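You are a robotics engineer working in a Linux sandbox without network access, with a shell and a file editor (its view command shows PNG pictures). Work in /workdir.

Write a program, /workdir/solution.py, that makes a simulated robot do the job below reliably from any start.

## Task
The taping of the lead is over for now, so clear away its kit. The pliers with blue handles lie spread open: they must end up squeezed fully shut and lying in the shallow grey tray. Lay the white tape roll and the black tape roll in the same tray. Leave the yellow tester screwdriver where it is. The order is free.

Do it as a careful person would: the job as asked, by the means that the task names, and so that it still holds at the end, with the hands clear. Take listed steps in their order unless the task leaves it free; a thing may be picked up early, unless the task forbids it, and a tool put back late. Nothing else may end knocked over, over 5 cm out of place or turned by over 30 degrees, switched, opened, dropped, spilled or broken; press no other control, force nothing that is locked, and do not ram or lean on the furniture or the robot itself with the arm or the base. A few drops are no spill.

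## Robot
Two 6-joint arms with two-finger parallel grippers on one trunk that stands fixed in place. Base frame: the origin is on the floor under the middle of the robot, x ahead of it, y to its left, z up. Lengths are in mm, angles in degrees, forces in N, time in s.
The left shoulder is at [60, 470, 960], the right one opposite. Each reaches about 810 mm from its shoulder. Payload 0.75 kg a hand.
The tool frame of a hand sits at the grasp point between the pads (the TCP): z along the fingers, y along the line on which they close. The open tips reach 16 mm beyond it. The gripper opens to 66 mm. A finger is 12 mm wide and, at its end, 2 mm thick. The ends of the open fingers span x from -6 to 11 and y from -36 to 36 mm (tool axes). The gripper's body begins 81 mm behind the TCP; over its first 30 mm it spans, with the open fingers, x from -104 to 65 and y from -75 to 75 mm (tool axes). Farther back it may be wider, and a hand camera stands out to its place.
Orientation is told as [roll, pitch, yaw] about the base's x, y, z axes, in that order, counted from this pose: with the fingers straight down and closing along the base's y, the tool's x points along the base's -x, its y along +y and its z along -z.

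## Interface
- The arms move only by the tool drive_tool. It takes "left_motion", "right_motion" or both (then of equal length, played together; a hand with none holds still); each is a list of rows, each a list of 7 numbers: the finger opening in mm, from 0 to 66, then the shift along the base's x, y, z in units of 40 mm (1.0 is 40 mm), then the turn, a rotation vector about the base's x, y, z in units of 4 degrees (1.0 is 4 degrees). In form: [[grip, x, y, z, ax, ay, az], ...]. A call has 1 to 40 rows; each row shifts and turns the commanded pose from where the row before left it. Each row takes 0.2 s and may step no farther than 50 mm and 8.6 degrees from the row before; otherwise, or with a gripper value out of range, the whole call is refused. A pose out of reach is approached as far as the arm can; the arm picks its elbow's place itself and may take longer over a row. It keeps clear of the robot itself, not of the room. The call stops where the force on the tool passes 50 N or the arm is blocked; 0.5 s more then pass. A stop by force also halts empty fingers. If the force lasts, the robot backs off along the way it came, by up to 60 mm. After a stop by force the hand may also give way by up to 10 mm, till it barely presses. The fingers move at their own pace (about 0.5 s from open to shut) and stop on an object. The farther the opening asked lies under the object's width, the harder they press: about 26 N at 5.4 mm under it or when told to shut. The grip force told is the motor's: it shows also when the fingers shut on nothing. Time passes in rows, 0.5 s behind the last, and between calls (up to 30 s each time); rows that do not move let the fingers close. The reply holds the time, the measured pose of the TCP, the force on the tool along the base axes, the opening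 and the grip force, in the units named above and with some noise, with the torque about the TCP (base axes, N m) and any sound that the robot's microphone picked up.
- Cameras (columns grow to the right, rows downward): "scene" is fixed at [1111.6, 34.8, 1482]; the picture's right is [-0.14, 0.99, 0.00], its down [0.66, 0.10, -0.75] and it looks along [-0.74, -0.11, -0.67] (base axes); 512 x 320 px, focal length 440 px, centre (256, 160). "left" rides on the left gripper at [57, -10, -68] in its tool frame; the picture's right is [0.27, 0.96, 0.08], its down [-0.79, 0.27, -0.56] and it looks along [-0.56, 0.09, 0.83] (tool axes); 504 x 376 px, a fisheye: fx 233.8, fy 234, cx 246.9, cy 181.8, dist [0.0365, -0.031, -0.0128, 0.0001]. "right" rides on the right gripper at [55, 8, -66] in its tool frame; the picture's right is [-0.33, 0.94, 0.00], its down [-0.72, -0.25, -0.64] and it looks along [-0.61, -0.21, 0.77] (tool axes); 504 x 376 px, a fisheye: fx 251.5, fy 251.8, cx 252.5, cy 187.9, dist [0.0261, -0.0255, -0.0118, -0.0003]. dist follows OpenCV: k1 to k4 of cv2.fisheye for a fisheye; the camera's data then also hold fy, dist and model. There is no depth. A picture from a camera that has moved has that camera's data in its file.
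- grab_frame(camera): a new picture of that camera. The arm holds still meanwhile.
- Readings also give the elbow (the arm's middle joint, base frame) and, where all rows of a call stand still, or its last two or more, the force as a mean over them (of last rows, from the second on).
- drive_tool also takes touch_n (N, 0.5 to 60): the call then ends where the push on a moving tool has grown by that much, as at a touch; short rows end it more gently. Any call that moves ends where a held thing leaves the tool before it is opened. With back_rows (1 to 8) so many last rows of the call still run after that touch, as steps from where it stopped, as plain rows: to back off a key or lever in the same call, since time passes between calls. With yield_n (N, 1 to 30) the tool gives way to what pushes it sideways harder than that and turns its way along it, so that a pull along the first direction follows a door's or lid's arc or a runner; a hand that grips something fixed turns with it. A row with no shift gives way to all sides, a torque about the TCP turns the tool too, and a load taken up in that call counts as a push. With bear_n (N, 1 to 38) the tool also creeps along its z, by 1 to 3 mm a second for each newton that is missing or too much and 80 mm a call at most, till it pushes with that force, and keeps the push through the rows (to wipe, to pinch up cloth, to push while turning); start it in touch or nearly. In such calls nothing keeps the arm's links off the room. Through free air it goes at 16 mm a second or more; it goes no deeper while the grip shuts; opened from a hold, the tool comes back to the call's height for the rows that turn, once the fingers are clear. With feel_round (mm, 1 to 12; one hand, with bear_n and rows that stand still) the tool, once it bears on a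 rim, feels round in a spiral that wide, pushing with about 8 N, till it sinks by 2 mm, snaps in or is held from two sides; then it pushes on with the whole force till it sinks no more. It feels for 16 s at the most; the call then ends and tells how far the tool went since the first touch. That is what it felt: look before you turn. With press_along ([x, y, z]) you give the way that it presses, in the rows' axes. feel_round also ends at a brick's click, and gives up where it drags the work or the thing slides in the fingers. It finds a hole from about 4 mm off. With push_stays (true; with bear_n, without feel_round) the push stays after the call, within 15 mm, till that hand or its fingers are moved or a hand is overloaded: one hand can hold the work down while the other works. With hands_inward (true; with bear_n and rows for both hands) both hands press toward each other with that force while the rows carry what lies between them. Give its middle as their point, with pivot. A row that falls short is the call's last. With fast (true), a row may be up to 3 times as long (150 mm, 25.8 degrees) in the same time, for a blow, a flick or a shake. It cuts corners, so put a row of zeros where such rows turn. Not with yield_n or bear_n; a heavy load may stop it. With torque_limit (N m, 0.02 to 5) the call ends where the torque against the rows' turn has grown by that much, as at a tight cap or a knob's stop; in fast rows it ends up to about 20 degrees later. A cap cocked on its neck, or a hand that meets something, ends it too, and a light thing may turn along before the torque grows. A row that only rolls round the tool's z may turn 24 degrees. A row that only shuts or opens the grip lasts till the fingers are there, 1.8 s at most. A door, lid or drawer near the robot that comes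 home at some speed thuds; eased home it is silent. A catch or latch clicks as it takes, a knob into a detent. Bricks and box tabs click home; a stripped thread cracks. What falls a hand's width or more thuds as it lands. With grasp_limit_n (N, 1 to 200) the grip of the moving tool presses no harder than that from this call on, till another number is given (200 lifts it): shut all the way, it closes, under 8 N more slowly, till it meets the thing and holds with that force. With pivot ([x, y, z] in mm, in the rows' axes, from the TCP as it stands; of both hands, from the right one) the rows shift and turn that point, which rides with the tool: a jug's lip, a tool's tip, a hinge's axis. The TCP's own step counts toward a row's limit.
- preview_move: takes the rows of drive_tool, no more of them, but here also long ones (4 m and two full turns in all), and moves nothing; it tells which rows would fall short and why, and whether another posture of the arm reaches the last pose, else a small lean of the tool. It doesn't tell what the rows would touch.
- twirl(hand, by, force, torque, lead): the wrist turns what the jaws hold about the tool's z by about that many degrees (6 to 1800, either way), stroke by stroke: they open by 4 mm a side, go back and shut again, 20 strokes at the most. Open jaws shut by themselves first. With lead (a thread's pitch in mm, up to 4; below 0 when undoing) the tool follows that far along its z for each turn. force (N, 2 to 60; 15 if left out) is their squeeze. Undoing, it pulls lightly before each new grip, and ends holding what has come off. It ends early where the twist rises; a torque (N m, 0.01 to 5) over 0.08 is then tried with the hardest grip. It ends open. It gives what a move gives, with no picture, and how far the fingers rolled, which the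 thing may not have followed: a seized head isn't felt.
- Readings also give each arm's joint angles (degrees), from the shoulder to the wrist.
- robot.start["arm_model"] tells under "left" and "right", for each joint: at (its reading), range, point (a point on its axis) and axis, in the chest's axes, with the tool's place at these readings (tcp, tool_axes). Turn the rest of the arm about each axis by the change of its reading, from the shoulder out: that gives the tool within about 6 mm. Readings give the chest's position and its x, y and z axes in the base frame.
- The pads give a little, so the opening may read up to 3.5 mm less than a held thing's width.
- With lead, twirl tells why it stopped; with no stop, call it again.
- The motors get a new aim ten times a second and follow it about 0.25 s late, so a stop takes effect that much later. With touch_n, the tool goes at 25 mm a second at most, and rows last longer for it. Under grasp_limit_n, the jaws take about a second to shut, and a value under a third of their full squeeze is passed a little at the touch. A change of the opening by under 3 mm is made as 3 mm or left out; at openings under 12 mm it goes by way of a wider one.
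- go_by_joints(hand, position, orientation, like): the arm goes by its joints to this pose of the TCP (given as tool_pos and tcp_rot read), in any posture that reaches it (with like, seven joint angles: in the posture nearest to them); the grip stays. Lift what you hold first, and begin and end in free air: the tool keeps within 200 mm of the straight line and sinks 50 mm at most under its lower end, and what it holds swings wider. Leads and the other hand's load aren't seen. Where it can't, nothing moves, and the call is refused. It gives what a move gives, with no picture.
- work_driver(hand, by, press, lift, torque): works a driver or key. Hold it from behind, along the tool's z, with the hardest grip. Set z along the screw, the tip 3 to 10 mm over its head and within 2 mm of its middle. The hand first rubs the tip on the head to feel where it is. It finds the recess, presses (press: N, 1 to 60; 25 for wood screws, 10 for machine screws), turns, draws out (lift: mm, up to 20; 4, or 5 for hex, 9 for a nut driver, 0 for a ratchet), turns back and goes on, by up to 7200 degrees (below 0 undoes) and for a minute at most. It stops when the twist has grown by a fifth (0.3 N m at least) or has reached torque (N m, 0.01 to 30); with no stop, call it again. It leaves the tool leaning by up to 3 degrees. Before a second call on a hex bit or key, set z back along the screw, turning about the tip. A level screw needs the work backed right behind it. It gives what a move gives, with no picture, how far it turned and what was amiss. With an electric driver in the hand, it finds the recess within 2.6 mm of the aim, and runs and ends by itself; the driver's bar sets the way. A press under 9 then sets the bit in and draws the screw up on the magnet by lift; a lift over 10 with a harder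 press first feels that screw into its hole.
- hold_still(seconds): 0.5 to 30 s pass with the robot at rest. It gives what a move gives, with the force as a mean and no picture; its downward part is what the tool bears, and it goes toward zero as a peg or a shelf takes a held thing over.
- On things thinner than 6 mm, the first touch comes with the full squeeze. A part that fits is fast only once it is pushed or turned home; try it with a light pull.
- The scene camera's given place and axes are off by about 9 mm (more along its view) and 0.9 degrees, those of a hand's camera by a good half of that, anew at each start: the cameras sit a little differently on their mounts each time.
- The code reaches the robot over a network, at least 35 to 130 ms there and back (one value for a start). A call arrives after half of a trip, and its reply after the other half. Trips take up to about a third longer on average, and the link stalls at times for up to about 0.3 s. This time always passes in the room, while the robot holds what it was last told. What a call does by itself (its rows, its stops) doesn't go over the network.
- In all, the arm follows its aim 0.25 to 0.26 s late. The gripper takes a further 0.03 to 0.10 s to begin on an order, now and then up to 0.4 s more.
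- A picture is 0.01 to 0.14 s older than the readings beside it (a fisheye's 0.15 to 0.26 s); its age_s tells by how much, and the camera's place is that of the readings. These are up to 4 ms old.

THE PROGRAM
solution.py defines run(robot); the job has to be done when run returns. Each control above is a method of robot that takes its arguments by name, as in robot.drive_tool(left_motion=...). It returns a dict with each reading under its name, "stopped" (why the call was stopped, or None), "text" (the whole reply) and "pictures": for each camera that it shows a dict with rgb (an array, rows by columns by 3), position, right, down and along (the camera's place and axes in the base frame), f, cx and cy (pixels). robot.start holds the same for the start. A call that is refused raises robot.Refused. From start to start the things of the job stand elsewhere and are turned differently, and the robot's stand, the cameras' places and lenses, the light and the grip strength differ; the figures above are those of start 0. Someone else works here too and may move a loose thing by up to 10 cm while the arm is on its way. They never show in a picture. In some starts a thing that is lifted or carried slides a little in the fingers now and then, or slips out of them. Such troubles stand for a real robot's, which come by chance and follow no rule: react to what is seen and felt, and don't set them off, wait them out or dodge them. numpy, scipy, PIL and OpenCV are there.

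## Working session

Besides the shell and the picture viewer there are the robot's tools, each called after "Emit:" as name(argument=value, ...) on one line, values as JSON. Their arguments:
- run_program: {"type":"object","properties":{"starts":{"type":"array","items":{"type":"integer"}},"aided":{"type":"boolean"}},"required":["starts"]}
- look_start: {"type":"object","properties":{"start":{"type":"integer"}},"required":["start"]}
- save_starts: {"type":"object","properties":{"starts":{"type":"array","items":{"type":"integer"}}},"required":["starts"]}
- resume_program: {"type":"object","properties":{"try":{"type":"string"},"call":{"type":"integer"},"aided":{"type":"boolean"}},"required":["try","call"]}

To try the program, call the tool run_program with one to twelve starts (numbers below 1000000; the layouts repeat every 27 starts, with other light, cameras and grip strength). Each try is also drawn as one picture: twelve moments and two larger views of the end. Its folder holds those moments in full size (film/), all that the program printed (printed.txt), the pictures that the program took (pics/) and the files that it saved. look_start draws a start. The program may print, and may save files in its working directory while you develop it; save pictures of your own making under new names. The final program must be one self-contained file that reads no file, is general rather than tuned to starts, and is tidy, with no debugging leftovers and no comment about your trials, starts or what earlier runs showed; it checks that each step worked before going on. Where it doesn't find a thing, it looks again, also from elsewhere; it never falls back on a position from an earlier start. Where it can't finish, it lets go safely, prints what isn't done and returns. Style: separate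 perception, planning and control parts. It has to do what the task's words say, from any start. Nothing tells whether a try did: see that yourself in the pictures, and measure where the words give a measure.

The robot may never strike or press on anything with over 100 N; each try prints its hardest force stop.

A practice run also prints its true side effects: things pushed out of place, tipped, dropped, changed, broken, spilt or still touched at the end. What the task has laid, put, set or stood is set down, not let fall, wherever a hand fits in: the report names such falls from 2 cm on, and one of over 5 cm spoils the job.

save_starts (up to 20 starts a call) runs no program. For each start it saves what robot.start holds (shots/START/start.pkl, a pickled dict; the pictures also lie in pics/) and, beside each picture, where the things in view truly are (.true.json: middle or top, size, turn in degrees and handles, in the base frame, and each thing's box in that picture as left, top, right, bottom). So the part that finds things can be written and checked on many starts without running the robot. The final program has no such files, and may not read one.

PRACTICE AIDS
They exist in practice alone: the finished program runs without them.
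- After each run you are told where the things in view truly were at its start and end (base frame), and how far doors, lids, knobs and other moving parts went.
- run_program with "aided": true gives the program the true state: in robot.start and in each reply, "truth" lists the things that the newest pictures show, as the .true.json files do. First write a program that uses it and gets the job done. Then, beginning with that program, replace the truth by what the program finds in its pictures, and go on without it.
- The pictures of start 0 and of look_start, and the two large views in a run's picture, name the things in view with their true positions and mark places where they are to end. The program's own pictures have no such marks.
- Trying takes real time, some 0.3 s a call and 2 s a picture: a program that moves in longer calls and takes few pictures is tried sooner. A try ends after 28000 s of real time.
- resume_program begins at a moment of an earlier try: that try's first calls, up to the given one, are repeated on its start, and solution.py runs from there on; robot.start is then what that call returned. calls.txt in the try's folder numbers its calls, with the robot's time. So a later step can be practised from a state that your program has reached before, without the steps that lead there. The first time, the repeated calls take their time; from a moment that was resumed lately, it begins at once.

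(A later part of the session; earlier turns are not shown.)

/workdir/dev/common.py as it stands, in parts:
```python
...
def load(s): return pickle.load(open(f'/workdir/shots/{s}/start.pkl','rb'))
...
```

```bash
cd /workdir/dev && cat moved.py harness.py lg.sh raw.sh sm.py; python sm.py '022_*'
```

```text
# ---- DEV: act as if things had been moved ----
def _moved():
    done=set();ct=Job.choose_transfer;dl=Job.deliver
    def choose_transfer(job,viewer,name):
        job.rng=getattr(job,'rng',None) or np.random.default_rng(int(abs(job.scene.position[0])*100))
        plan=ct(job,viewer,name);W=job.workplace
        if name not in done and plan.arm is viewer:
            done.add(name);t=W.things[name]
            for _ in range(50):
                d=at_height(job.rng.uniform(30,100)*heading(job.rng.uniform(0,360)),0)
                if plan.arm.strain(*plan.hold.pose(t.middle+d,plan.pick_yaw))<3: break
            W.things[name]=replace(t,middle=t.middle+d);print('belief',name,d.round())
        return plan
    def deliver(job,plan,load):
        W=job.workplace
        if ('tray',load.name) not in done and plan.kind=='to tray':
            done.add(('tray',load.name));old=W.tray
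            for _ in range(50):
                d=at_height(job.rng.uniform(30,100)*heading(job.rng.uniform(-100,100)),0)
                if plan.arm.strain(*plan.hold.pose(plan.goal.middle+d,plan.goal.yaw))<3: break
            W.tray=replace(old,middle=old.middle+d,yaw=old.yaw+job.rng.uniform(-15,15));print('belief tray',d.round())
            W.things={n:t.taken_along(old,W.tray) if old.room(t.middle)>0 else t for n,t in W.things.items()}
            plan=replace(plan,goal=plan.goal.taken_along(old,W.tray))
        return dl(job,plan,load)
    Job.choose_transfer=choose_transfer;Job.deliver=deliver
_moved()


# ---- DEV HARNESS ----
import pickle, time, traceback, io
_run=run
def run(robot):
    np.set_printoptions(precision=1,suppress=True,linewidth=200)
    f=open('log.txt','w');V=[];st={'t':0,'T':robot.start.get('truth') or []}
    def L(*a): print(f"{st['t']:6.1f}",*a,file=f,flush=True)
    def S(x):
        if isinstance(x,Thing): return f"<{x.name} {x.middle} y{x.yaw:.1f} l{np.array(x.lean)} s{x.scale:.3f} {getattr(x,'spread',0):.1f} sc{x.score:.2f}{' PROP'*x.propped}>"
        if isinstance(x,Tray): return f"<tray {x.middle} y{x.yaw:.1f} {x.size} sc{x.score:.2f} n{x.sides_seen}>"
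        if isinstance(x,Transfer): return f"<plan {x.cost:.1f} {x.arm.name} {S(x.hold)} py{x.pick_yaw:.0f} {S(x.goal)} {x.kind}>"
        if isinstance(x,Hold): return f"<hold {x.offset} {Rotation.from_matrix(x.rotation@FINGERS_DOWN).as_euler('ZXY',degrees=True)}>"
        if isinstance(x,Arm): return x.name
        if isinstance(x,(list,tuple)): return '('+' '.join(S(y) for y in x[:3])+')'
        if isinstance(x,np.ndarray): return str(x) if x.size<4 else ''
        if isinstance(x,(float,np.floating)): return f'{x:.1f}'
        return str(x) if isinstance(x,(str,bool,int,np.bool_)) or x is None else ''
    class Proxy:
        def __getattr__(s,n): return getattr(robot,n)
        def drive_tool(s,**k):
            r=robot.drive_tool(**k);h='left' if 'left_motion' in k else 'right';st['t']=r['t']
            L('      .',h[0],len(k[h+'_motion']),r[h+'_tool_pos'],r[h+'_tcp_rot'],r[h+'_wrist_force'],r[h+'_width'],r['stopped'] or '',*[l for l in r['text'].split('\n') if 'sound' in l or 'heard' in l]);return r
        def grab_frame(s,camera):
            r=robot.grab_frame(camera=camera);st['pic']=r['pictures'][camera];st['T']=r.get('truth') or [];return r
    def spy(owner,n,depth=[0]):
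        g=owner[n] if isinstance(owner,dict) else getattr(owner,n)
        def w(*a,**k):
            quiet=depth[0]>0;leaf=n.startswith('find_') or n=='fit_propped';depth[0]+=leaf;t0=time.process_time()
            try: r=g(*a,**k)
            except Setback as e: L(n,'SETBACK',e);raise
            except Exception:
                if n in('work','wind_up'): L(traceback.format_exc())
                raise
            finally: depth[0]-=leaf
            if not quiet: L(n,*[S(x) for x in a if not isinstance(x,(Thing,Tray,tuple,list,Hold,Transfer))],'->',S(r),f'{time.process_time()-t0:.1f}s')
            return r
        if isinstance(owner,dict): owner[n]=w
        else: setattr(owner,n,w)
    G=_run.__globals__
    for n in 'fit_propped fit_thing fit_tray find_tray find_thing plan_transfer plan_relay plan_slide grip_cost renew_goal'.split(): spy(G,n)
    for n in 'lower'.split(): spy(Arm,n)
    spy(Workplace,'follow')
    for n in 'work wind_up stow locate grip carry check_tray choose_transfer'.split(): spy(Job,n)
    ol=Arm.look
    def N(t):
        if 'roll' not in t['name']: return t['name'].split()[-1]
        sizes=st.setdefault('sizes',set());sizes|={tuple(x['size']) for x in st['T']+(robot.start.get('truth') or []) if 'roll' in x['name'] and 'size' in x}
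        return 'roll' if len(sizes)!=2 else 'WB'[sorted(sizes).index(tuple(t['size']))]
    def look(a,load=None):
        t0=time.process_time();v=ol(a,load);e=a.eye;p=dict(st['pic']);p['rgb']=cv2.imencode('.png',np.asarray(p['rgb'],np.uint8))[1]
        V.append(dict(arm=a.name,pic=p,position=v.position,axes=v.axes,tcp=v.tcp,rotation=v.rotation,width=a.width,bench=e.bench,truth=st['T'],load=load and dict(load.__dict__)))
        L(f'LOOK#{len(V)-1}',a.name,a.position,f'bench {e.bench:.1f}~{e.bench_doubt:.1f}',e.skew,f'{time.process_time()-t0:.1f}s',*[f"{N(t)}{t['centre']}y{t.get('yaw')}t{t.get('tilt')}" if 'now' not in t else f"now{t['now']}" for t in st['T'] if 'centre' in t and any(k in t['name'] for k in('pliers','roll','tray'))]);return v
    Arm.look=look
    try: _run(Proxy())
    except Exception: traceback.print_exc();L(traceback.format_exc())
    pickle.dump(V,open('views.pkl','wb'));print('t',st['t'],'looks',len(V))
#!/bin/sh
# lg.sh RUN from to : condensed log
awk -v a=${2:-0} -v b=${3:-99999} '$1>=a && $1<=b' /workdir/runs/$1/log.txt | grep -v '      \.' | grep -v 'fit_tray' | sed -e 's/ l\[0. 0.\]//g' -e 's/\([0-9]\)\.0\([],t ]\)/\1\2/g' -e 's/ [0-9.]*s$//' -e 's/  */ /g' | cut -c1-${W:-200}
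#!/bin/sh
awk -v a=${2:-0} -v b=${3:-99999} '$1>=a && $1<=b' /workdir/runs/$1/log.txt | grep -v 'fit_tray' | sed -e 's/ l\[0. 0.\]//g' -e 's/\([0-9]\)\.0\([],t ]\)/\1\2/g' -e 's/ [0-9.]*s$//' -e 's/  */ /g' -e 's/,//g' | cut -c1-${W:-140}
# sm.py RUN... : one-line events
import sys,re,glob,numpy as np
def num(s): return [float(x) for x in re.findall(r'-?\d+\.?\d*',s)]
for pat in sys.argv[1:]:
  for d in sorted(glob.glob(f'/workdir/runs/{pat}'),key=lambda d:num(d)):
    o=[];last={};look=0
    for l in open(d+'/log.txt'):
        if 'Traceback' in l: o.append('CRASH')
        if not re.match(r' *\d+\.\d ',l): continue
        t=float(l.split()[0])
        if '      .' in l:
            m=re.search(r'\] [-\d.]+ (\S.*)',l)
            if m: o.append(f'!{t:.0f}:'+('left-tool' if 'left the tool' in l else m[1][:50]))
            continue
        if 'LOOK#' in l:
            look=int(re.search(r'#(\d+)',l)[1]);m=re.search(r'tray\[([^]]*)\]',l)
            if m:
                p=np.array(num(m[1]))
                if 'tray' in last and np.linalg.norm(p-last['tray'])>2.9: o.append(f'TRAY+{np.linalg.norm(p-last["tray"]):.0f}#{look}')
                last['tray']=p
            for n,pp in re.findall(r' (pliers|W|B)\[([^]]*)\]',l):
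                p=np.array(num(pp))
                if n in last and np.linalg.norm(p-last[n])>6 and n[0].upper()!=last.get('held'): o.append(f'MOVED-{n}{np.linalg.norm(p-last[n]):.0f}#{look}')
                last[n]=p
            for n,tl in re.findall(r'(\w+)\[[^]]*\]y[-\d.]+t(\d+)',l):
                if int(tl)>max(6,last.get('tl'+n,0)+3): o.append(f'tilt-{n[0]}{tl}#{look}');last['tl'+n]=int(tl)
                if int(tl)<3: last['tl'+n]=0
        elif ' choose_transfer' in l and '->' in l:
            m=re.search(r'<plan (\S+) (\w)\w+ <hold \[[^]]*\] \[([^]]*)\].*(True|False|to tray|relay|slide)>',l);a=num(m[3]);o.append(f'[{t:.0f}s {l.split()[3][0].upper()}{m[2]} c{m[1]} p{a[2]:.0f}'+(f' k{a[1]:.0f}' if abs(a[1])>1 else '')+(' flip' if abs(a[0])>90 else '')+(f' slide t{a[0]:.0f}' if m[4]=='slide' else ' relay' if m[4] in('False','relay') else '')+(lambda h:f' heel{h:.0f}'*int(h>1))(np.linalg.norm(num(re.search(r' l\[([^]]*)',l)[1])))+']')
        elif ' locate' in l: last['cur']=l.split()[2][0].upper();last['held']=None
        elif ' lower' in l: last['held']=last['cur'];o.append('L'+l.split('->')[1].split()[0])
        elif 'stow SETBACK' in l: o.append(f'**{t:.0f}s#{look} '+l.split('SETBACK')[1].strip()[:28]+'**')
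    print(d.split('/')[-1],*o)
022_start54 [38s Pr c2.1 p-20] **47s#4 no longer where it was seen** [56s Pr c1.8 p-15] L1.7 L8.5 TRAY+3#13 tilt-p23#13 [140s Wl c15.6 p-20] **147s#18 no longer where it was seen** [156s Wl c14.4 p-20] L0.6 L0.1 [259s Pr c86.3 p-25] L5.1 **286s#36 no firm grip** [294s Pr c62.6 p-25] L2.5 L13.9 TRAY+3#44 tilt-p8#44 [370s Pr c7.6 p-30] L-4.4 !407:stopped in row 3 (right hand): the force on the to tilt-p7#55 TRAY+6#56 MOVED-W6#56 L21.8 !428:stopped in row 3 (right hand): the force on the to !431:stopped in row 4 (right hand): the force on the to !432:stopped in row 3 (right hand): the force on the to !434:stopped in row 4 (right hand): the force on the to !435:stopped in row 3 (right hand): the force on the to !437:stopped in row 4 (right hand): the force on the to !438:stopped in row 3 (right hand): the force on the to !441:stopped in row 4 (right hand): the force on the to !442:stopped in row 4 (right hand): the force on the to !445:stopped in row 2 (right hand): the force on the to !446:stopped in row 4 (right hand): the force on the to !449:stopped in row 3 (right hand): the force on the to !451:stopped in row 3 (right hand): the force on the to !452:stopped in row 4 (right hand): the force on the to !454:stopped in row 4 (right hand): the force on the to tilt-p7#68 !458:stopped in row 1 (right hand): the force on the to L33.2 [485s Pr c6.0 p-30] L-5.3 L12.7 tilt-p8#79 [558s Pr c7.4 p-30] L-6.8 L11.0 tilt-p7#90 [640s Pr c6.1 p-30] L-3.3 !686:stopped in row 3 (right hand): the force on the to L13.9 tilt-p25#104 [736s Bl c8.8 p-30] **744s#110 no longer where it was seen** [754s Bl c8.7 p-30] L2.3 L23.0 L-1.9 [868s Bl c3.9 p15] L0.6 L18.8
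022_start55 [25s Pr c2.2 p0] **35s#4 no longer where it was seen** [46s Pr c2.1 p0] L-0.1 tilt-p7#12 L24.9 L0.6 [139s Pr c4.6 p5] L-0.0 L-0.7 [217s Wl c0.2 p-5] **223s#31 no longer where it was seen** [231s Wl c0.2 p-5] L0.8 L5.4 [292s Bl c3.7 p-10] **302s#43 no longer where it was seen** [313s Bl c4.6 p15] L1.1 L23.3 L8.8 [426s Bl c4.3 p25] L1.3 L3.9
022_start56 [27s Pr c3.8 p-10] **34s#4 no longer where it was seen** [42s Pr c2.8 p-5] L1.2 L18.4 L0.6 [130s Pr c2.0 p-10] L1.5 L2.1 TRAY+5#28 [204s Wl c0.2 p5] **211s#32 no longer where it was seen** [220s Wl c0.1 p0] L-1.0 L-3.5 [297s Wl c0.1 p0] L-0.2 L-2.0 TRAY+4#50 [361s Bl c0.0 p0] **366s#54 no longer where it was seen** [373s Bl c0.0 p0] L0.3 L-0.4 TRAY+4#63
022_start57 [20s Pr c4.6 p20] **32s#4 no longer where it was seen** [43s Pr c0.4 p0] L0.7 L19.6 L-0.4 [161s Pr c7.9 p15 flip slide t120] L1.3 !189:stopped in row 1 (right hand): the force on the to L8.7 [201s Pr c4.6 p5] L2.2 L0.0 TRAY+4#34 [283s Wr c0.1 p0] **291s#38 no longer where it was seen** [299s Wr c0.1 p0] L2.1 L0.2 [382s Bl c8.6 p0 relay] **388s#53 no longer where it was seen** [403s Bl c8.6 p0 relay] L1.5 L0.9 [469s Br c0.6 p-10] L2.2 L-0.5
022_start58 [23s Pr c3.0 p0] **33s#4 no longer where it was seen** [42s Pr c0.5 p0] L1.0 L12.0 tilt-p19#13 [114s Pr c29.5 p0] L3.1 L0.4 [184s Wl c0.9 p-10] **193s#28 no longer where it was seen** [203s Wl c1.0 p-10] L0.9 L-0.6 TRAY+3#37 [284s Bl c2.9 p-20] **290s#41 no longer where it was seen** [298s Bl c3.6 p20] L1.4 L3.8
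```

```bash
cd /workdir/dev && wc -l ../runs/022_start54/log.txt && W=200 ./lg.sh 022_start54 0 130 | head -120
```

```text
1343 ../runs/022_start54/log.txt
 0 find_tray [428. -34.1 767.3] 520 -> None
 12 find_tray [428. -34.1 767.3] 520 -> <tray [514.6 22.6 767.3] y4.3 [276.3 218.5] sc0.78 n4>
 19 LOOK#0 left [424.8 58.8 979.2] bench 781.3~4.6 [ 1.4 -1.4 0.1] 0.3s now25 pliers[565, -278, 791]y-51t0 W[440, 181, 792]y19t0 B[465, 289, 792]y-108t0 tray[527, 1, 795]y-86t0
 21.1 LOOK#1 left [ 468.4 114.3 1008.7] bench 781.8~5.2 [ 2. -0.5 -0. ] 0.3s now25 pliers[565, -278, 791]y-51t0 W[440, 181, 792]y19t0 B[465, 289, 792]y-108t0 tray[527, 1, 795]y-86t0
 21.1 find_tray [514.6 22.6 781.8] 150 -> <tray [528.5 -3.5 781.8] y94.3 [212.7 251.5] sc0.73 n4>
 21.1 find_thing pliers [529. -3.5 781.8] 520 -> (<pliers [ 553.2 -249.6 781.8] y320.9 s1.082 24.6 sc0.97> <pliers [ 553.2 -249.6 781.8] y320.9 s1.082 24.6 sc0.97> <pliers [ 553.2 -249.6 781.8] y320.9
 34.3 LOOK#2 right [ 529.7 -297.3 997.8] bench 779.5~5.3 [1.1 3.4 1.8] 0.3s now25 pliers[565, -278, 791]y-51t0 W[440, 181, 792]y19t0 B[465, 289, 792]y-108t0 tray[527, 1, 795]y-86t0
 34.3 find_thing pliers [ 553.2 -249.6 779.5] 150 -> (<pliers [ 573.5 -250.3 779.5] y321 s1.092 25.3 sc0.97> <pliers [ 573.5 -250.3 779.5] y321 s1.092 25.4 sc0.97> <pliers [ 573.5 -250.3 779.5] y321 s
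 34.3 fit_thing -> <pliers [ 573.5 -250.3 779.5] y321 s1.092 25.3 sc0.97>
 34.3 follow pliers [ 553.2 -249.6 781.8] -> <pliers [ 573.5 -250.3 779.5] y321 s1.092 25.3 sc0.97>
 37.5 LOOK#3 right [ 541. -228.1 948.3] bench 779.9~4.3 [0.7 3.9 2. ] 0.3s now25 pliers[565, -278, 791]y-51t0 W[440, 181, 792]y19t0 B[465, 289, 792]y-108t0 tray[527, 1, 795]y-86t0
 37.5 fit_thing -> <pliers [ 571.9 -249.4 779.9] y321.5 s1.088 25.5 sc0.97>
 37.5 follow pliers [ 573.5 -250.3 779.5] -> <pliers [ 571.9 -249.4 779.9] y321.5 s1.088 25.5 sc1.09>
 37.5 locate pliers -> right
 37.5 grip_cost left -> inf
 37.5 grip_cost right -> 0.1
 37.5 grip_cost right -> 0.1
 37.5 grip_cost right -> 0
 37.5 grip_cost right -> 0
 37.5 grip_cost right -> 3.2
 37.5 grip_cost right -> 3.5
 37.5 plan_slide right -> <plan 3.8 right <hold [-47.6 0. 16. ] [-0. 0. 0.]> py322 <pliers [ 575.9 -258.7 779.9] y321.5 s1.088 0 sc1.09> slide>
 37.5 find_thing white roll [531.8 4.1 779.9] 520 -> (<white roll [421.1 196.1 779.9] y0 s0.996 0 sc0.94> <white roll [443.8 307.5 779.9] y0 s1.104 0 sc0.67> <white roll [686.1 520.8 779.9] y0 s1.111 
 37.5 find_thing black roll [531.8 4.1 779.9] 520 -> (<black roll [448.4 301.8 779.9] y0 s0.958 0 sc0.72> <black roll [732.9 469.4 779.9] y0 s0.921 0 sc0.44> <black roll [261. 465.7 779.9] y0 s0.784 0
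 37.5 plan_transfer left -> <plan inf left None py0 None to tray>
 37.5 plan_transfer right -> <plan 2.1 right <hold [-0.8 0. 17.7] [ -0. 0. -20.]> py322 <pliers [517. -39.2 782.9] y29.3 s1.088 0 sc1.09> to tray>
 37.5 choose_transfer right pliers -> <plan 2.1 right <hold [-0.8 0. 17.7] [ -0. 0. -20.]> py322 <pliers [517. -39.2 782.9] y29.3 s1.088 0 sc1.09> to tray>
 47 LOOK#4 right [ 534.9 -302.7 879.2] bench 785.4~2.5 [-0.7 3.7 0.4] 0.4s now25 pliers[565, -278, 791]y-51t0 W[440, 181, 792]y19t0 B[465, 289, 792]y-108t0 tray[527, 1, 795]y-86t0
 47 fit_thing -> <pliers [ 555.1 -310.2 785.4] y317.9 s1.078 28.6 sc0.06>
 47 find_thing pliers [ 545.8 -309.9 785.4] 150 -> (<pliers [ 569.6 -245.5 785.4] y322.2 s1.074 26.1 sc0.96> <pliers [ 569.6 -245.5 785.4] y322.2 s1.076 26 sc0.96> <pliers [ 569.7 -245.5 785.4] y322.2
 47 fit_thing -> <pliers [ 569.6 -245.5 785.4] y322.2 s1.076 26 sc0.96>
 47 follow pliers [ 545.8 -309.9 779.9] -> <pliers [ 569.6 -245.5 785.4] y322.2 s1.076 26 sc0.96>
 47 grip SETBACK no longer where it was seen
 47 stow SETBACK no longer where it was seen
 53.6 LOOK#5 right [ 540.9 -292.7 1014.2] bench 785.3~5.4 [0.8 3.7 1.6] 0.4s now25 pliers[565, -278, 791]y-51t0 W[440, 181, 792]y19t0 B[465, 289, 792]y-108t0 tray[527, 1, 795]y-86t0
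 53.6 fit_thing -> <pliers [ 570.4 -251.7 785.3] y320.6 s1.072 25.2 sc0.97>
 53.6 follow pliers [ 569.6 -245.5 785.4] -> <pliers [ 570.4 -251.7 785.3] y320.6 s1.072 25.2 sc1.09>
 56.1 LOOK#6 right [ 531.4 -230.8 954.3] bench 783.9~4.3 [0.5 3.9 2. ] 0.4s now25 pliers[565, -278, 791]y-51t0 W[440, 181, 792]y19t0 B[465, 289, 792]y-108t0 tray[527, 1, 795]y-86t0
 56.1 fit_thing -> <pliers [ 570.3 -249.6 783.9] y321.6 s1.073 25.4 sc0.97>
 56.1 follow pliers [ 570.4 -251.7 785.3] -> <pliers [ 570.3 -249.6 783.9] y321.6 s1.073 25.4 sc1.09>
 56.1 locate pliers -> right
 56.1 grip_cost left -> inf
 56.1 grip_cost right -> 0.1
 56.1 grip_cost right -> 0.1
 56.1 grip_cost right -> 0
 56.1 grip_cost right -> 0
 56.1 grip_cost right -> 2.7
 56.1 grip_cost right -> 3.2
 56.1 plan_slide right -> <plan 3.7 right <hold [-46.9 0. 16. ] [-0. 0. 0.]> py322 <pliers [ 573.7 -242.6 783.9] y321.6 s1.073 0 sc1.09> slide>
 56.1 find_thing white roll [529. 4.5 783.9] 520 -> (<white roll [422.7 191.3 783.9] y0 s0.991 0 sc0.94> <white roll [445.2 302.2 783.9] y0 s1.101 0 sc0.67> <white roll [686.6 514.6 783.9] y0 s1.107 0
 56.1 find_thing black roll [529. 4.5 783.9] 520 -> (<black roll [449.8 296.6 783.9] y0 s0.954 0 sc0.72> <black roll [733. 463.5 783.9] y0 s0.922 0 sc0.44> <black roll [621.5 441.9 783.9] y0 s1.098 0 
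 56.1 plan_transfer left -> <plan inf left None py0 None to tray>
 56.1 plan_transfer right -> <plan 1.8 right <hold [ 0.1 0. 17.4] [ -0. 0. -15.]> py322 <pliers [514.7 -44.7 786.9] y24.4 s1.073 0 sc1.09> to tray>
 56.1 choose_transfer right pliers -> <plan 1.8 right <hold [ 0.1 0. 17.4] [ -0. 0. -15.]> py322 <pliers [514.7 -44.7 786.9] y24.4 s1.073 0 sc1.09> to tray>
 65.9 LOOK#7 right [ 563.4 -245.1 884.1] bench 784.9~2.8 [-0.2 3.9 1.3] 0.4s now25 pliers[565, -278, 791]y-51t0 W[440, 181, 792]y19t0 B[465, 289, 792]y-108t0 tray[527, 1, 795]y-86t0
 65.9 fit_thing -> <pliers [ 570.4 -248. 784.9] y322.6 s1.071 26.3 sc0.97>
 65.9 follow pliers [ 570.3 -249.6 783.9] -> <pliers [ 570.4 -248. 784.9] y322.6 s1.071 26.3 sc1.09>
 68.3 LOOK#8 right [ 564.1 -244. 832.1] bench 784.6~1.8 [-0.4 3.7 1.2] 0.4s now25 pliers[565, -278, 791]y-51t0 W[440, 181, 792]y19t0 B[465, 289, 792]y-108t0 tray[527, 1, 795]y-86t0
 68.3 fit_thing -> <pliers [ 569.9 -248.4 784.6] y322.7 s1.072 26.5 sc0.93>
 68.3 follow pliers [ 570.3 -249.6 783.9] -> <pliers [ 569.9 -248.4 784.6] y322.7 s1.072 26.5 sc1.05>
 78.1 lower right [ 570. -248.4 802. ] -> 1.7
 79.7 LOOK#9 right [ 570.4 -247.9 803.8] bench 785.9~1.3 [-0.5 3.7 1.2] 0.4s now-0 pliers[570, -266, 791]y-42t0 W[440, 181, 792]y19t0 B[465, 289, 792]y-108t0 tray[527, 1, 795]y-86t0
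 79.7 fit_thing -> <pliers [ 565.8 -243.5 785.9] y319.2 s1.007 2.7 sc0.87>
 79.7 grip pliers -> <pliers [ 565.8 -243.5 785.9] y319.2 s1.072 0 sc0.87>
 84.1 LOOK#10 right [ 570.4 -247.9 842.1] bench 786.0~2 [-0.2 3.9 1.2] 0.4s now-0 pliers[570, -266, 829]y-42t1 W[440, 181, 792]y19t0 B[465, 289, 792]y-108t0 tray[527, 1, 795]y-86t0
 84.1 fit_thing -> <pliers [ 564.9 -242.3 825.5] y-41.1 l[1.3 1.5] s1.072 2.2 sc0.88>
 84.1 renew_goal right -> <pliers [ 531.7 -129.2 789. ] y396.7 s1.073 0 sc1.09>
 90.1 LOOK#11 right [ 565.9 -185.1 843.6] bench 786.3~2 [-0.5 4.1 1.3] 0.3s now-0 pliers[573, -202, 830]y-3t1 W[440, 181, 792]y19t0 B[465, 289, 792]y-108t0 tray[527, 1, 795]y-86t0
 90.1 fit_thing -> <pliers [ 558.7 -184.2 825.7] y-2.3 l[0.2 1.6] s1.072 2 sc0.83>
 90.1 renew_goal right -> <pliers [ 531.7 -129.2 789.3] y396.7 s1.073 0 sc1.09>
 95 LOOK#12 right [ 538.1 -126. 841.3] bench 784.4~2 [-0.5 3.7 1.4] 0.3s now-0 pliers[550, -136, 829]y37t2 W[440, 181, 792]y19t0 B[465, 289, 792]y-108t0 tray[527, 1, 795]y-86t0
 95 fit_thing -> <pliers [ 531. -130.2 824.6] y37.2 l[0.5 0.3] s1.072 1.2 sc0.88>
 95 find_tray [535.1 -78. 784.4] 150 [212.5 254.2] -> None
 95 renew_goal right -> <pliers [ 531.7 -129.2 787.4] y396.7 s1.073 0 sc1.09>
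 96.8 carry -> <plan 1.8 right <hold [ 6.4 -0.4 17.9] [ 3.9 0. -14.9]> py322 <pliers [ 531.7 -129.2 787.4] y396.7 s1.073 0 sc1.09> to tray>
 106.7 lower right [ 537. -125.6 805.3] -> 8.5
 113.6 LOOK#13 right [ 518.4 -146.7 958.1] bench 785.1~4.2 [-0.2 4. 1.6] 0.4s now0 pliers[556, -149, 798]y25t23 W[440, 181, 792]y19t0 B[465, 289, 792]y-108t0 tray[527, 4, 795]y-85t0
 113.6 find_tray [535.1 -78. 785.1] 150 [212.5 254.2] -> None
 116.8 LOOK#14 right [489.5 -97.1 950.8] bench 784.6~4.1 [-0.8 3.8 1.6] 0.4s now0 pliers[556, -149, 798]y25t23 W[440, 181, 792]y19t0 B[465, 289, 792]y-108t0 tray[527, 4, 795]y-85t0
 116.8 find_tray [535.1 -78. 784.6] 150 [212.5 254.2] -> None
 116.8 fit_thing -> <pliers [ 530.3 -119.8 787.6] y34.1 s1.037 -6 sc0.31>
 116.8 find_thing pliers [535.1 -78. 784.6] 150 -> (<pliers [ 542. -141.4 784.6] y25.3 s1.249 -5.3 sc0.00> <pliers [ 542. -141.4 784.6] y25.3 s1.245 -5.3 sc0.00> <pliers [687.9 -68.6 784.6] y207 s1.33
 116.8 fit_thing -> <pliers [ 540.7 -141.2 787.6] y25.3 s1.257 -5.7 sc0.00>
 116.8 fit_propped 106.7 -> <pliers [ 537.2 -137.5 793.8] y26.1 l[21.8 4.2] s1.072 0.1 sc0.97 PROP>
 116.8 follow pliers [535.1 -78. 784.6] -> <pliers [ 537.2 -137.5 793.8] y26.1 l[21.8 4.2] s1.072 0.1 sc0.97 PROP>
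 122.2 LOOK#15 right [446.2 -63.8 954.9] bench 783.7~4.3 [-1.1 3.7 1.5] 0.4s now0 pliers[556, -149, 798]y25t23 W[440, 181, 792]y19t0 B[465, 289, 792]y-108t0 tray[527, 4, 795]y-85t0
 122.2 find_tray [535.1 -78. 783.7] 150 [212.5 254.2] -> None
 122.2 fit_thing -> <pliers [ 540.3 -141.5 786.7] y22.3 s1.090 -5.9 sc0.95>
 122.2 follow pliers [535.1 -78. 783.7] -> <pliers [ 540.3 -141.5 786.7] y22.3 s1.090 -5.9 sc0.95>
 122.2 check_tray right -> None
 122.2 stow pliers -> None
 122.2 find_thing white roll [535.1 -78. 783.7] 520 -> (<white roll [422.6 191.6 783.7] y0 s0.991 0 sc0.94> <white roll [445.2 302.6 783.7] y0 s1.099 0 sc0.67> <white roll [682.3 412.8 783.7] y0 s1.13
```

```bash
cd /workdir/dev && cat > t30.py <<'EOF'
# tray confirmation statistics in carry looks and check views
import sys,re,glob,numpy as np
def num(s): return [float(x) for x in re.findall(r'-?\d+\.?\d*',s)]
for pat in sys.argv[1:]:
  for d in sorted(glob.glob(f'/workdir/runs/{pat}'),key=lambda d:num(d)):
    o='';cur=None
    for l in open(d+'/log.txt'):
        if 'LOOK#' in l: cur=None
        elif ' fit_tray' in l:
            m=re.search(r'sc([\d.]+) n(\d)',l);o+=(m[2] if float(m[1])>=.5 else '-')
        elif ' find_tray' in l: o+='(x)' if 'None' in l else '(F)'
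        elif ' carry ->' in l: o+='C '
        elif ' grip ' in l and '->' in l: o+=' G'
        elif ' check_tray' in l: o+='K | '
    print(d.split('/')[-1],o)
EOF
python t30.py '021_*' '019_*' '018_*' '014_*' '022_*'; cat rv.py; ls ../shots/0 ../shots/0/pics
```

```text
021_start8 (F)(F)43332 G22344K | -3 G-3-(x)44K | 32 G--244K | 
021_start15 (F)(F)42232 G--343K | 43 G-2(x)443K | 32 G--2(x)43K | 
021_start20 (F)(F)43333 G2-(x)444K | 43 G-34444K | 22 G----(x)43K | 
021_start42 (F)(F)42242 G2-(x)344K | 43 G-2344K | 32 G223444K | 
021_start62 (F)(F)43243 G---(x)344K | 43 G-3-(x)44K | 32 G---(x)44K | 
021_start96 (F)(F)44232 G--(x)-(x)43K | 43 G-2433K | 32 G--233K | 
019_start23 (F)(F)424 G---33344K | 44 G--3444K | 2- G---3(x)44K | 
019_start35 (F)(F)422 G-----343K | 42 G-2433K | 32 G--333K | 
019_start43 (F)(x)(x)(F)(F)4-2 G----(x)344K | -3 G322444K | 4- G--343K | 
019_start47 (F)(x)(F)4-33- G--(x)-(x)44K | 43 G344344K | -333442- G---444K | 
019_start50 (F)(F)423 G----(x)44K | 43-4 G--4444-(F)K | 2-34 G34 G--(x)-(x)44K | 
019_start69 (F)(F)43233 G3--(F)44333K | 42 G--343K | 22 G--343K | 
019_start74 (F)(F)43333 G--(x)444K | 43 G-34344K | 2- G----(x)44K | 
019_start96 (F)(F)44222223232332222-3 G--(x)343K | 32 G---(F)-(x)-(x)-(F)3K | 43K | 
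018_start42 (F)(F)42232 G22344K | 43 G-2(x)444K | 32 G22244K | 
018_start50 (F)(F)42423 G---244K | 43-4 G-2-(x)4444K | 2- G--2(x)44K | 
014_start100201 (F)(F)4-- G--24K | 43 G--34K | 32 G-344K | 
014_start200302 (F)(F)4-2 G----244K | 32 G-23-(x)3K | 32 G--43K | 
014_start300403 (F)(F)42- G---34K | 32 G-344K | 3- G--334K | 
014_start400504 (F)(F)423-3-3 G-2244K | 43 G2224K | 3- G--44K | 
014_start500605 (F)(F)4-2 G--424K | 443- G-244K | 2- G---234K | 
014_start600706 (F)(F)4-2 G---(x)44K | -232 G-23224K | -2-3 G44 G-23-(x)4K | 33 G244K | 
014_start700807 (F)(F)433 G---444K | 33 G2-(x)344K | 3- G--3(F)34K | 
014_start800908 (F)(F)43344 G--34K | 43 G-434K | 2- G---34K | 
022_start54 (x)(F)(F)43233 G---(x)-(x)-(x)-(x)K | ---- G---(x)-(x)-(x)-(x)-(x)K | --(x)---- G--(x)-(x)-(x)-(x)-(x)K | -(x)-(x) G-(x)-(x)-(x)-(x)-(x)-(x)-(x)K | -(x)-(x) G-(x)-(x)-(x)-(x)-(x)K | -(x)-(x) G-(x)-(x)-(x)-(x)-(x)-(x)K | -(x)-(x) G-(x)-(x)-(x)-(x)-(x)-(x)-(x)-(x)K | ---- G---(x)-(x)-(x)-(x)-(x)K | -- G---(x)-(x)-(x)-(x)-(x)K | -(x)-(x)-(x)-(x)K | 
022_start55 (F)(F)42--- G---(x)-(F)4K | 2- G---244K | 3232 G--(F)444K | --3- G-----(x)-(F)4K | 3- G---344K | 
022_start56 (F)(F)42333 G---(x)44K | 33 G---344K | 2-2- G---(x)-(F)444K | 44 G-444K | --3- G---(F)444K | 
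022_start57 (F)(F)4-222 G---(x)-(x)-(F)4K | 223- G---244K | 4343 G---(F)444K | 2-333-34 G43 G---(F)344K | 
022_start58 (F)(F)43-3- G---(x)-(F)444K | 44 G-(F)344K | 4243 G--(x)-(F)344K | 3-3- G----(x)-(F)-(x)44K | 
# helpers to rebuild views from a run
from common import *
from sol import *
def views(run): return pickle.load(open(f'/workdir/runs/{run}/views.pkl','rb'))
def mk(d):
    p=dict(d['pic']);p['rgb']=cv2.imdecode(p['rgb'],1);v=HandView(p,np.zeros(3),np.eye(3),d['width'])
    v.position,v.axes,v.tcp,v.rotation,v.bench=d['position'],d['axes'],d['tcp'],d['rotation'],d['bench'];v.pivot=v.tcp;v.hide_fingers();v.rgb=p['rgb'];return v
def draw(v,t,txt=''):
    im=v.rgb.copy()
    if isinstance(t,Pliers):
        for c,r in zip(*t.discs()): cv2.circle(im,v.project(c).astype(int).tolist(),int(r/v.pixel_size(c)),(0,255,0),1)
    elif t is not None:
        for z in (0,t.height): cv2.polylines(im,[v.project(t.middle+at_height(t.radius*heading(np.arange(0,360,10)),z)@t.attitude.T).astype(np.int32)],True,(0,255,0),1)
    cv2.putText(im,txt,(5,20),0,0.6,(255,255,0),2);return im
../shots/0:
pics
start.pkl

../shots/0/pics:
000_left.json
000_left.png
000_left.true.json
000_right.json
000_right.png
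000_right.true.json
000_scene.json
000_scene.png
000_scene.true.json
```

```bash
cd /workdir/dev && grep -n -E 'find_tray|fit_tray|LOOK#|lower|carry ->' ../runs/019_start96/log.txt | tail -42 | cut -c1-230; python sm.py 019_start96; cat t18.py
```

```text
374: 253.1 LOOK#41 left [397.8 651.4 814.2] bench 759.5~2.3 [0.7 1.2 3.9] 0.4s now0.4 pliers[844.0, 282.0, 768.0]y-60.0t0 W[398.0, 649.0, 807.0]y138.0t0 B[491.0, 815.0, 769.0]y152.0t0 tray[551.0, 563.0, 771.0]y-57.0t0
375: 253.1 fit_tray -> <tray [554.5 561.6 759.5] y123.3 [203.2 244.7] sc0.00 n1> 0.1s
378: 257.7 LOOK#42 left [460.  622.6 812.5] bench 760.2~2.3 [1.1 0.4 4. ] 0.4s now0.4 pliers[844.0, 282.0, 768.0]y-60.0t0 W[458.0, 621.0, 805.0]y101.0t1 B[491.0, 815.0, 769.0]y152.0t0 tray[551.0, 563.0, 771.0]y-57.0t0
379: 257.7 fit_tray -> <tray [552.1 562.5 760.2] y123.1 [203.2 244.7] sc0.00 n1> 0.1s
380: 257.7 find_tray  [552.  565.3 760.2] 150.0 [203.2 244.7] -> None 0.1s
383: 262.4 LOOK#43 left [523.  583.3 812.6] bench 760.3~2.3 [0.8 0.  3.9] 0.4s now0.4 pliers[844.0, 282.0, 768.0]y-60.0t0 W[520.0, 583.0, 805.0]y66.0t0 B[491.0, 815.0, 769.0]y152.0t0 tray[551.0, 563.0, 771.0]y-57.0t0
384: 262.4 fit_tray -> <tray [552.8 563.2 760.3] y123.4 [203.2 244.7] sc0.75 n3> 0.1s
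402: 275.3 lower left [523.8 580.8 779.5]  -> -0.5 0.0s
407: 282.8 LOOK#44 left [536.6 516.4 932. ] bench 760.2~4.4 [ 0.4 -0.1  3.9] 0.4s now0.4 pliers[844.0, 282.0, 768.0]y-60.0t0 W[522.0, 578.0, 772.0]y66.0t0 B[491.0, 815.0, 769.0]y152.0t0 tray[551.0, 563.0, 771.0]y-57.0t0
408: 282.8 fit_tray -> <tray [551.6 562.  760.2] y123.0 [203.2 244.7] sc0.85 n4> 0.1s
410: 284.9 LOOK#45 left [531.1 573.1 932.3] bench 759.8~4.4 [ 0.2 -0.2  4. ] 0.4s now0.4 pliers[844.0, 282.0, 768.0]y-60.0t0 W[522.0, 578.0, 772.0]y66.0t0 B[491.0, 815.0, 769.0]y152.0t0 tray[551.0, 563.0, 771.0]y-57.0t0
411: 284.9 fit_tray -> <tray [551.7 561.6 759.8] y123.2 [203.2 244.7] sc0.83 n3> 0.1s
418: 289.4 LOOK#46 left [477.4 763.3 986.3] bench 759.6~5.4 [0.5 0.1 4. ] 0.4s now0.4 pliers[844.0, 282.0, 768.0]y-60.0t0 W[522.0, 578.0, 772.0]y66.0t0 B[491.0, 815.0, 769.0]y152.0t0 tray[551.0, 563.0, 771.0]y-57.0t0
419: 289.4 fit_tray -> <tray [549.9 562.8 759.6] y123.2 [203.2 244.7] sc0.82 n3> 0.1s
424: 292.5 LOOK#47 left [452.4 825.4 928.8] bench 758.1~4.3 [0.8 0.1 3.9] 0.4s now0.4 pliers[844.0, 282.0, 768.0]y-60.0t0 W[522.0, 578.0, 772.0]y66.0t0 B[491.0, 815.0, 769.0]y152.0t0 tray[551.0, 563.0, 771.0]y-57.0t0
425: 292.5 fit_tray -> <tray [550.6 563.7 758.1] y123.0 [203.2 244.7] sc0.74 n2> 0.1s
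436: 297.2 LOOK#48 left [495.2 814.6 857.5] bench 758.6~3.1 [0.7 0.2 3.9] 0.4s now0.4 pliers[844.0, 282.0, 768.0]y-60.0t0 W[522.0, 578.0, 772.0]y66.0t0 B[491.0, 815.0, 769.0]y152.0t0 tray[551.0, 563.0, 771.0]y-57.0t0
440: 299.4 LOOK#49 left [493.3 814.6 805.4] bench 758.6~2.1 [0.7 0.2 3.9] 0.4s now0.4 pliers[844.0, 282.0, 768.0]y-60.0t0 W[522.0, 578.0, 772.0]y66.0t0 B[491.0, 815.0, 769.0]y152.0t0 tray[551.0, 563.0, 771.0]y-57.0t0
457: 311.1 lower left [492.7 815.4 774.6]  -> -0.0 0.0s
462: 316.0 LOOK#50 left [492.6 816.6 812.4] bench 758.3~2.2 [0.7 0.2 3.8] 0.4s now0.4 pliers[844.0, 282.0, 768.0]y-60.0t0 W[522.0, 578.0, 772.0]y66.0t0 B[490.0, 815.0, 806.0]y152.0t0 tray[551.0, 563.0, 771.0]y-57.0t0
463: 316.0 fit_tray -> <tray [551.1 564.7 758.3] y122.9 [203.2 244.7] sc0.00 n0> 0.1s
466: 319.9 LOOK#51 left [557.4 714.  814.3] bench 758.8~2.3 [ 0.6 -0.1  3.9] 0.4s now0.4 pliers[844.0, 282.0, 768.0]y-60.0t0 W[522.0, 578.0, 772.0]y66.0t0 B[555.0, 713.0, 808.0]y141.0t0 tray[551.0, 563.0, 771.0]y-57.0t0
467: 319.9 fit_tray -> <tray [550.5 564.3 758.8] y123.1 [203.2 244.7] sc0.00 n0> 0.1s
470: 323.7 LOOK#52 left [596.8 599.8 813.6] bench 759.4~2.2 [ 0.5 -0.1  4. ] 0.4s now0.4 pliers[844.0, 282.0, 768.0]y-60.0t0 W[522.0, 578.0, 772.0]y66.0t0 B[594.0, 599.0, 806.0]y130.0t0 tray[551.0, 563.0, 771.0]y-57.0t0
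471: 323.7 fit_tray -> <tray [551.8 562.6 759.4] y123.0 [203.2 244.7] sc0.00 n2> 0.1s
472: 323.7 find_tray  [550.6 563.7 759.4] 150.0 [203.2 244.7] -> <tray [587.2 581.4 759.4] y32.0 [203.2 244.7] sc0.83 n3> 0.8s
475: 329.8 LOOK#53 left [575.  615.2 814.9] bench 759.2~2.3 [0.5 0.  3.9] 0.4s now0.4 pliers[844.0, 282.0, 768.0]y-60.0t0 W[522.0, 578.0, 772.0]y66.0t0 B[573.0, 613.0, 808.0]y175.0t1 tray[551.0, 563.0, 771.0]y-57.0t0
476: 329.8 fit_tray -> <tray [585.5 572.4 759.2] y213.1 [203.2 244.7] sc0.00 n2> 0.1s
477: 329.8 find_tray  [587.2 581.4 759.2] 150.0 [203.2 244.7] -> None 0.1s
480: 335.1 LOOK#54 left [553.9 627.9 813.7] bench 759.3~2.2 [0.5 0.7 3.9] 0.4s now0.4 pliers[844.0, 282.0, 768.0]y-60.0t0 W[522.0, 578.0, 772.0]y66.0t0 B[554.0, 626.0, 807.0]y-141.0t1 tray[551.0, 563.0, 771.0]y-57.0t0
481: 335.1 fit_tray -> <tray [578.6 576.  759.3] y212.8 [203.2 244.7] sc0.00 n1> 0.1s
482: 335.1 find_tray  [587.2 581.4 759.3] 150.0 [203.2 244.7] -> None 0.1s
500: 348.0 lower left [552.1 627.3 778.4]  -> 0.6 0.0s
505: 358.9 LOOK#55 left [576.4 533.2 932.4] bench 759.9~4.4 [ 0.4 -0.2  4. ] 0.4s now0.4 pliers[844.0, 282.0, 768.0]y-60.0t0 W[522.0, 577.0, 772.0]y66.0t0 B[551.0, 626.0, 772.0]y-141.0t0 tray[549.0, 562.0, 771.0]y-57.0t0
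506: 358.9 fit_tray -> <tray [584.2 572.9 759.9] y212.8 [203.2 244.7] sc0.00 n2> 0.1s
507: 358.9 find_tray  [587.2 581.4 759.9] 150.0 [203.2 244.7] -> <tray [551.  562.5 759.9] y123.0 [203.2 244.7] sc0.84 n3> 1.1s
509: 362.1 LOOK#56 left [528.6 574.4 930. ] bench 758.8~4.4 [ 0.4 -0.2  4.1] 0.4s now0.4 pliers[844.0, 282.0, 768.0]y-60.0t0 W[522.0, 577.0, 772.0]y66.0t0 B[551.0, 626.0, 772.0]y-141.0t0 tray[549.0, 562.0, 771.0]y-57.0t0
510: 362.1 fit_tray -> <tray [550.2 561.5 758.8] y123.3 [203.2 244.7] sc0.79 n3> 0.1s
520: 365.2 LOOK#57 left [537.2 514.2 924.3] bench 758.5~4.3 [ 0.3 -0.3  4.2] 0.5s now0.4 pliers[844.0, 282.0, 768.0]y-60.0t0 W[522.0, 577.0, 772.0]y66.0t0 B[551.0, 626.0, 772.0]y-141.0t0 tray[549.0, 562.0, 771.0]y-57.0t0
521: 365.2 fit_tray -> <tray [549.1 561.  758.5] y123.3 [203.2 244.7] sc0.83 n4> 0.1s
523: 367.3 LOOK#58 left [530.3 572.8 930.4] bench 758.0~4.4 [ 0.5 -0.2  4. ] 0.4s now0.4 pliers[844.0, 282.0, 768.0]y-60.0t0 W[522.0, 577.0, 772.0]y66.0t0 B[551.0, 626.0, 772.0]y-141.0t0 tray[549.0, 562.0, 771.0]y-57.0t0
524: 367.3 fit_tray -> <tray [549.3 561.1 758. ] y123.2 [203.2 244.7] sc0.87 n3> 0.1s
019_start96 [24s Pl c28.2 p-15 slide t-40] L10.1 L12.2 **54s#7 no longer where it was seen** [62s Pl c38.8 p-25 slide t-40] L8.1 L10.6 **95s#15 no longer where it was seen** [104s Pl c44.4 p-30 slide t-40] L8.7 **127s#22 no longer where it was seen** [136s Pl c37.4 p-35 slide t-40] **145s#26 no longer where it was seen** [155s Pl c15.3 p-25 slide t-40] L6.0 L7.3 **200s#32 no arm can bring it to the t** **208s#34 no arm can bring it to the t** **216s#36 no arm can bring it to the t** [229s Wl c0.2 p5] L0.7 L-0.5 [292s Bl c0.0 p0] L-0.0 L0.6
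# t18.py RUN:look ... : views with the next fit drawn
from rv import *
import sys,re
ims=[]
for a in sys.argv[1:]:
    run,k=a.split(':');k=int(k);v=mk(views(run)[k]);L=open(f'/workdir/runs/{run}/log.txt').read().split(f'LOOK#{k} ')[1].split('LOOK#')[0]
    m=re.search(r'fit_thing +-> <([a-z ]*) \[([^]]*)\] y(\S+) l\[([^]]*)\] s(\S+) (\S+) sc(\S+)>',L);t=None
    if m:
        kw=dict(name=m[1],middle=np.array(m[2].split(),float),yaw=float(m[3]),lean=np.array(m[4].split(),float),scale=float(m[5]))
        t=Pliers(spread=float(m[6]),**kw) if m[1]=='pliers' else Roll(**kw)
    im=v.rgb.copy()
    if isinstance(t,Pliers):
        mask=np.zeros(im.shape[:2],np.uint8)
        for c,r in zip(*t.discs(False)): cv2.fillConvexPoly(mask,cv2.convexHull(v.project(c+r*UNIT_BALL).astype(np.int32)),1)
        cv2.drawContours(im,cv2.findContours(mask,0,1)[0],-1,(0,255,0),1)
    else: im=draw(v,t)
    im=(255*(im/255.)**0.7).astype(np.uint8);cv2.putText(im,a[9:]+(f' {m[7]}' if m else ''),(5,20),0,0.6,(255,255,0),2);ims.append(im)
sheet(ims,min(3,len(ims)),'/workdir/out/vw.png')
```

```bash
cd /workdir/dev && export OMP_NUM_THREADS=1 OPENBLAS_NUM_THREADS=1 && python t18.py 022_start54:12 022_start54:14 022_start54:15 019_start96:52 019_start96:54 019_start96:42
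```

```text
(no output)
```

View /workdir/out/vw.png

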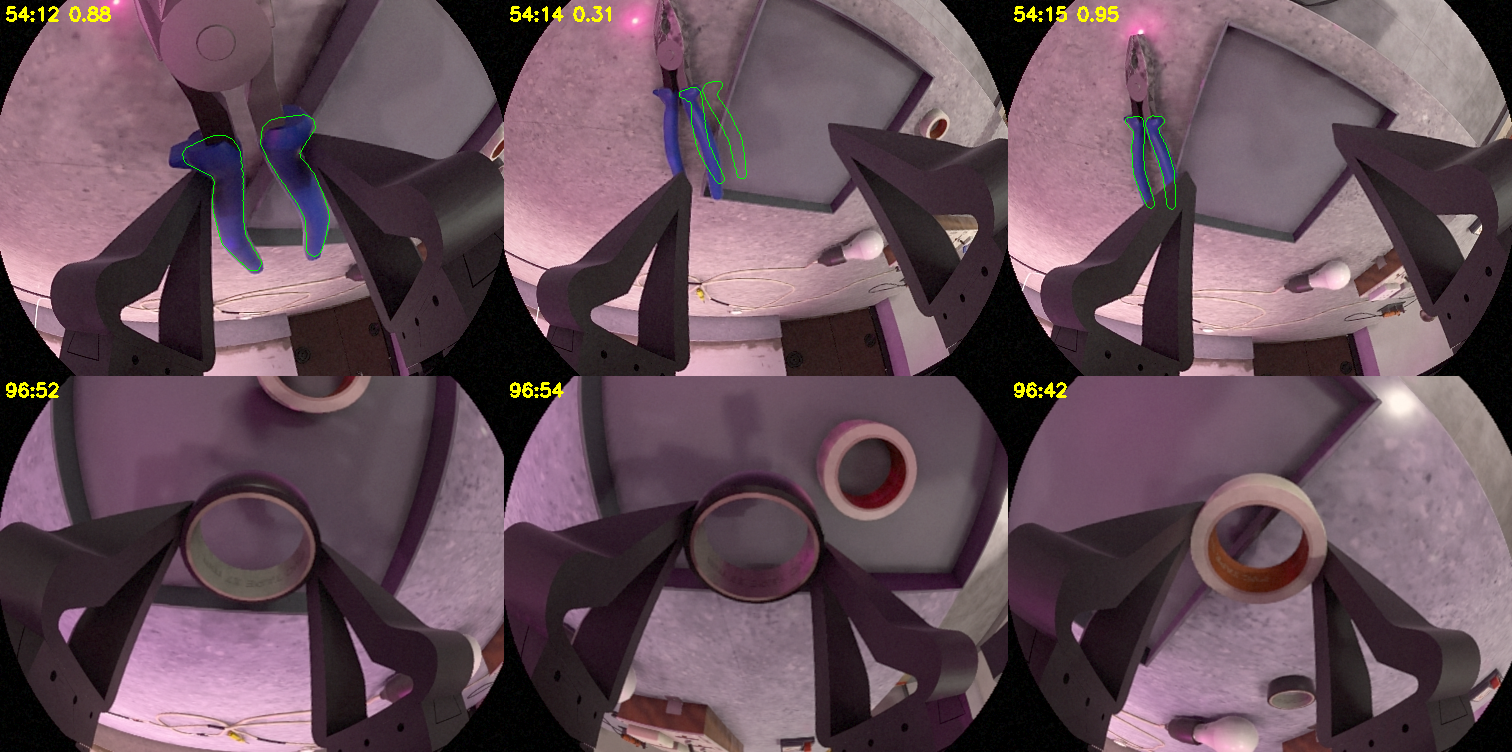

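```bash
cd /workdir/dev && cat > t31.py <<'EOF'
import sys,re,glob,json,numpy as np,os
def num(s): return [float(x) for x in re.findall(r'-?\d+\.?\d*',s)]
n=0
for d in sorted(glob.glob('/workdir/runs/*/log.txt')):
    s=int(re.search(r'start(\d+)',d)[1])
    if s>99: continue
    T=[]
    for c in('scene','left','right'):
        j=json.load(open(f'/workdir/shots/{s}/pics/000_{c}.true.json'));T+=j if isinstance(j,list) else j.get('things',[])
    l=next((l for l in open(d) if 'LOOK#0' in l),None)
    if not l: continue
    n+=1
    for nm,pp in re.findall(r' (pliers|W|B|tray|roll)\[([^]]*)\]',l):
        p=np.array(num(pp));ds=[np.linalg.norm(p-t['centre']) for t in T if 'centre' in t]
        if min(ds)>3: print(d,nm,p,round(min(ds)))
print(n)
EOF
python t31.py; python sm.py '01*' '020*' '021*' | grep -o -E '^[0-9]+_start[0-9]+|MOVED-[A-Za-z]+[0-9]+#[0-9]+|TRAY\+[0-9]{2,}#[0-9]+' | grep -B1 -E 'MOVED|TRAY' | grep -v '^--' | tr '\n' ' '
```

```text
88
013_start27 TRAY+24#26 MOVED-pliers22#26 TRAY+78#27 MOVED-pliers97#27 TRAY+47#28 MOVED-pliers60#28 TRAY+84#29 MOVED-pliers88#29 TRAY+64#30 MOVED-pliers67#30 TRAY+100#32 MOVED-pliers125#32 MOVED-pliers676#33 013_start32 MOVED-W58#166 TRAY+55#171 MOVED-W125#171 TRAY+81#172 MOVED-pliers72#172 MOVED-W191#172 TRAY+22#173 013_start33 MOVED-W27#162 017_start42 TRAY+31#6 017_start69 TRAY+10#10 017_start96 TRAY+21#7 
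```

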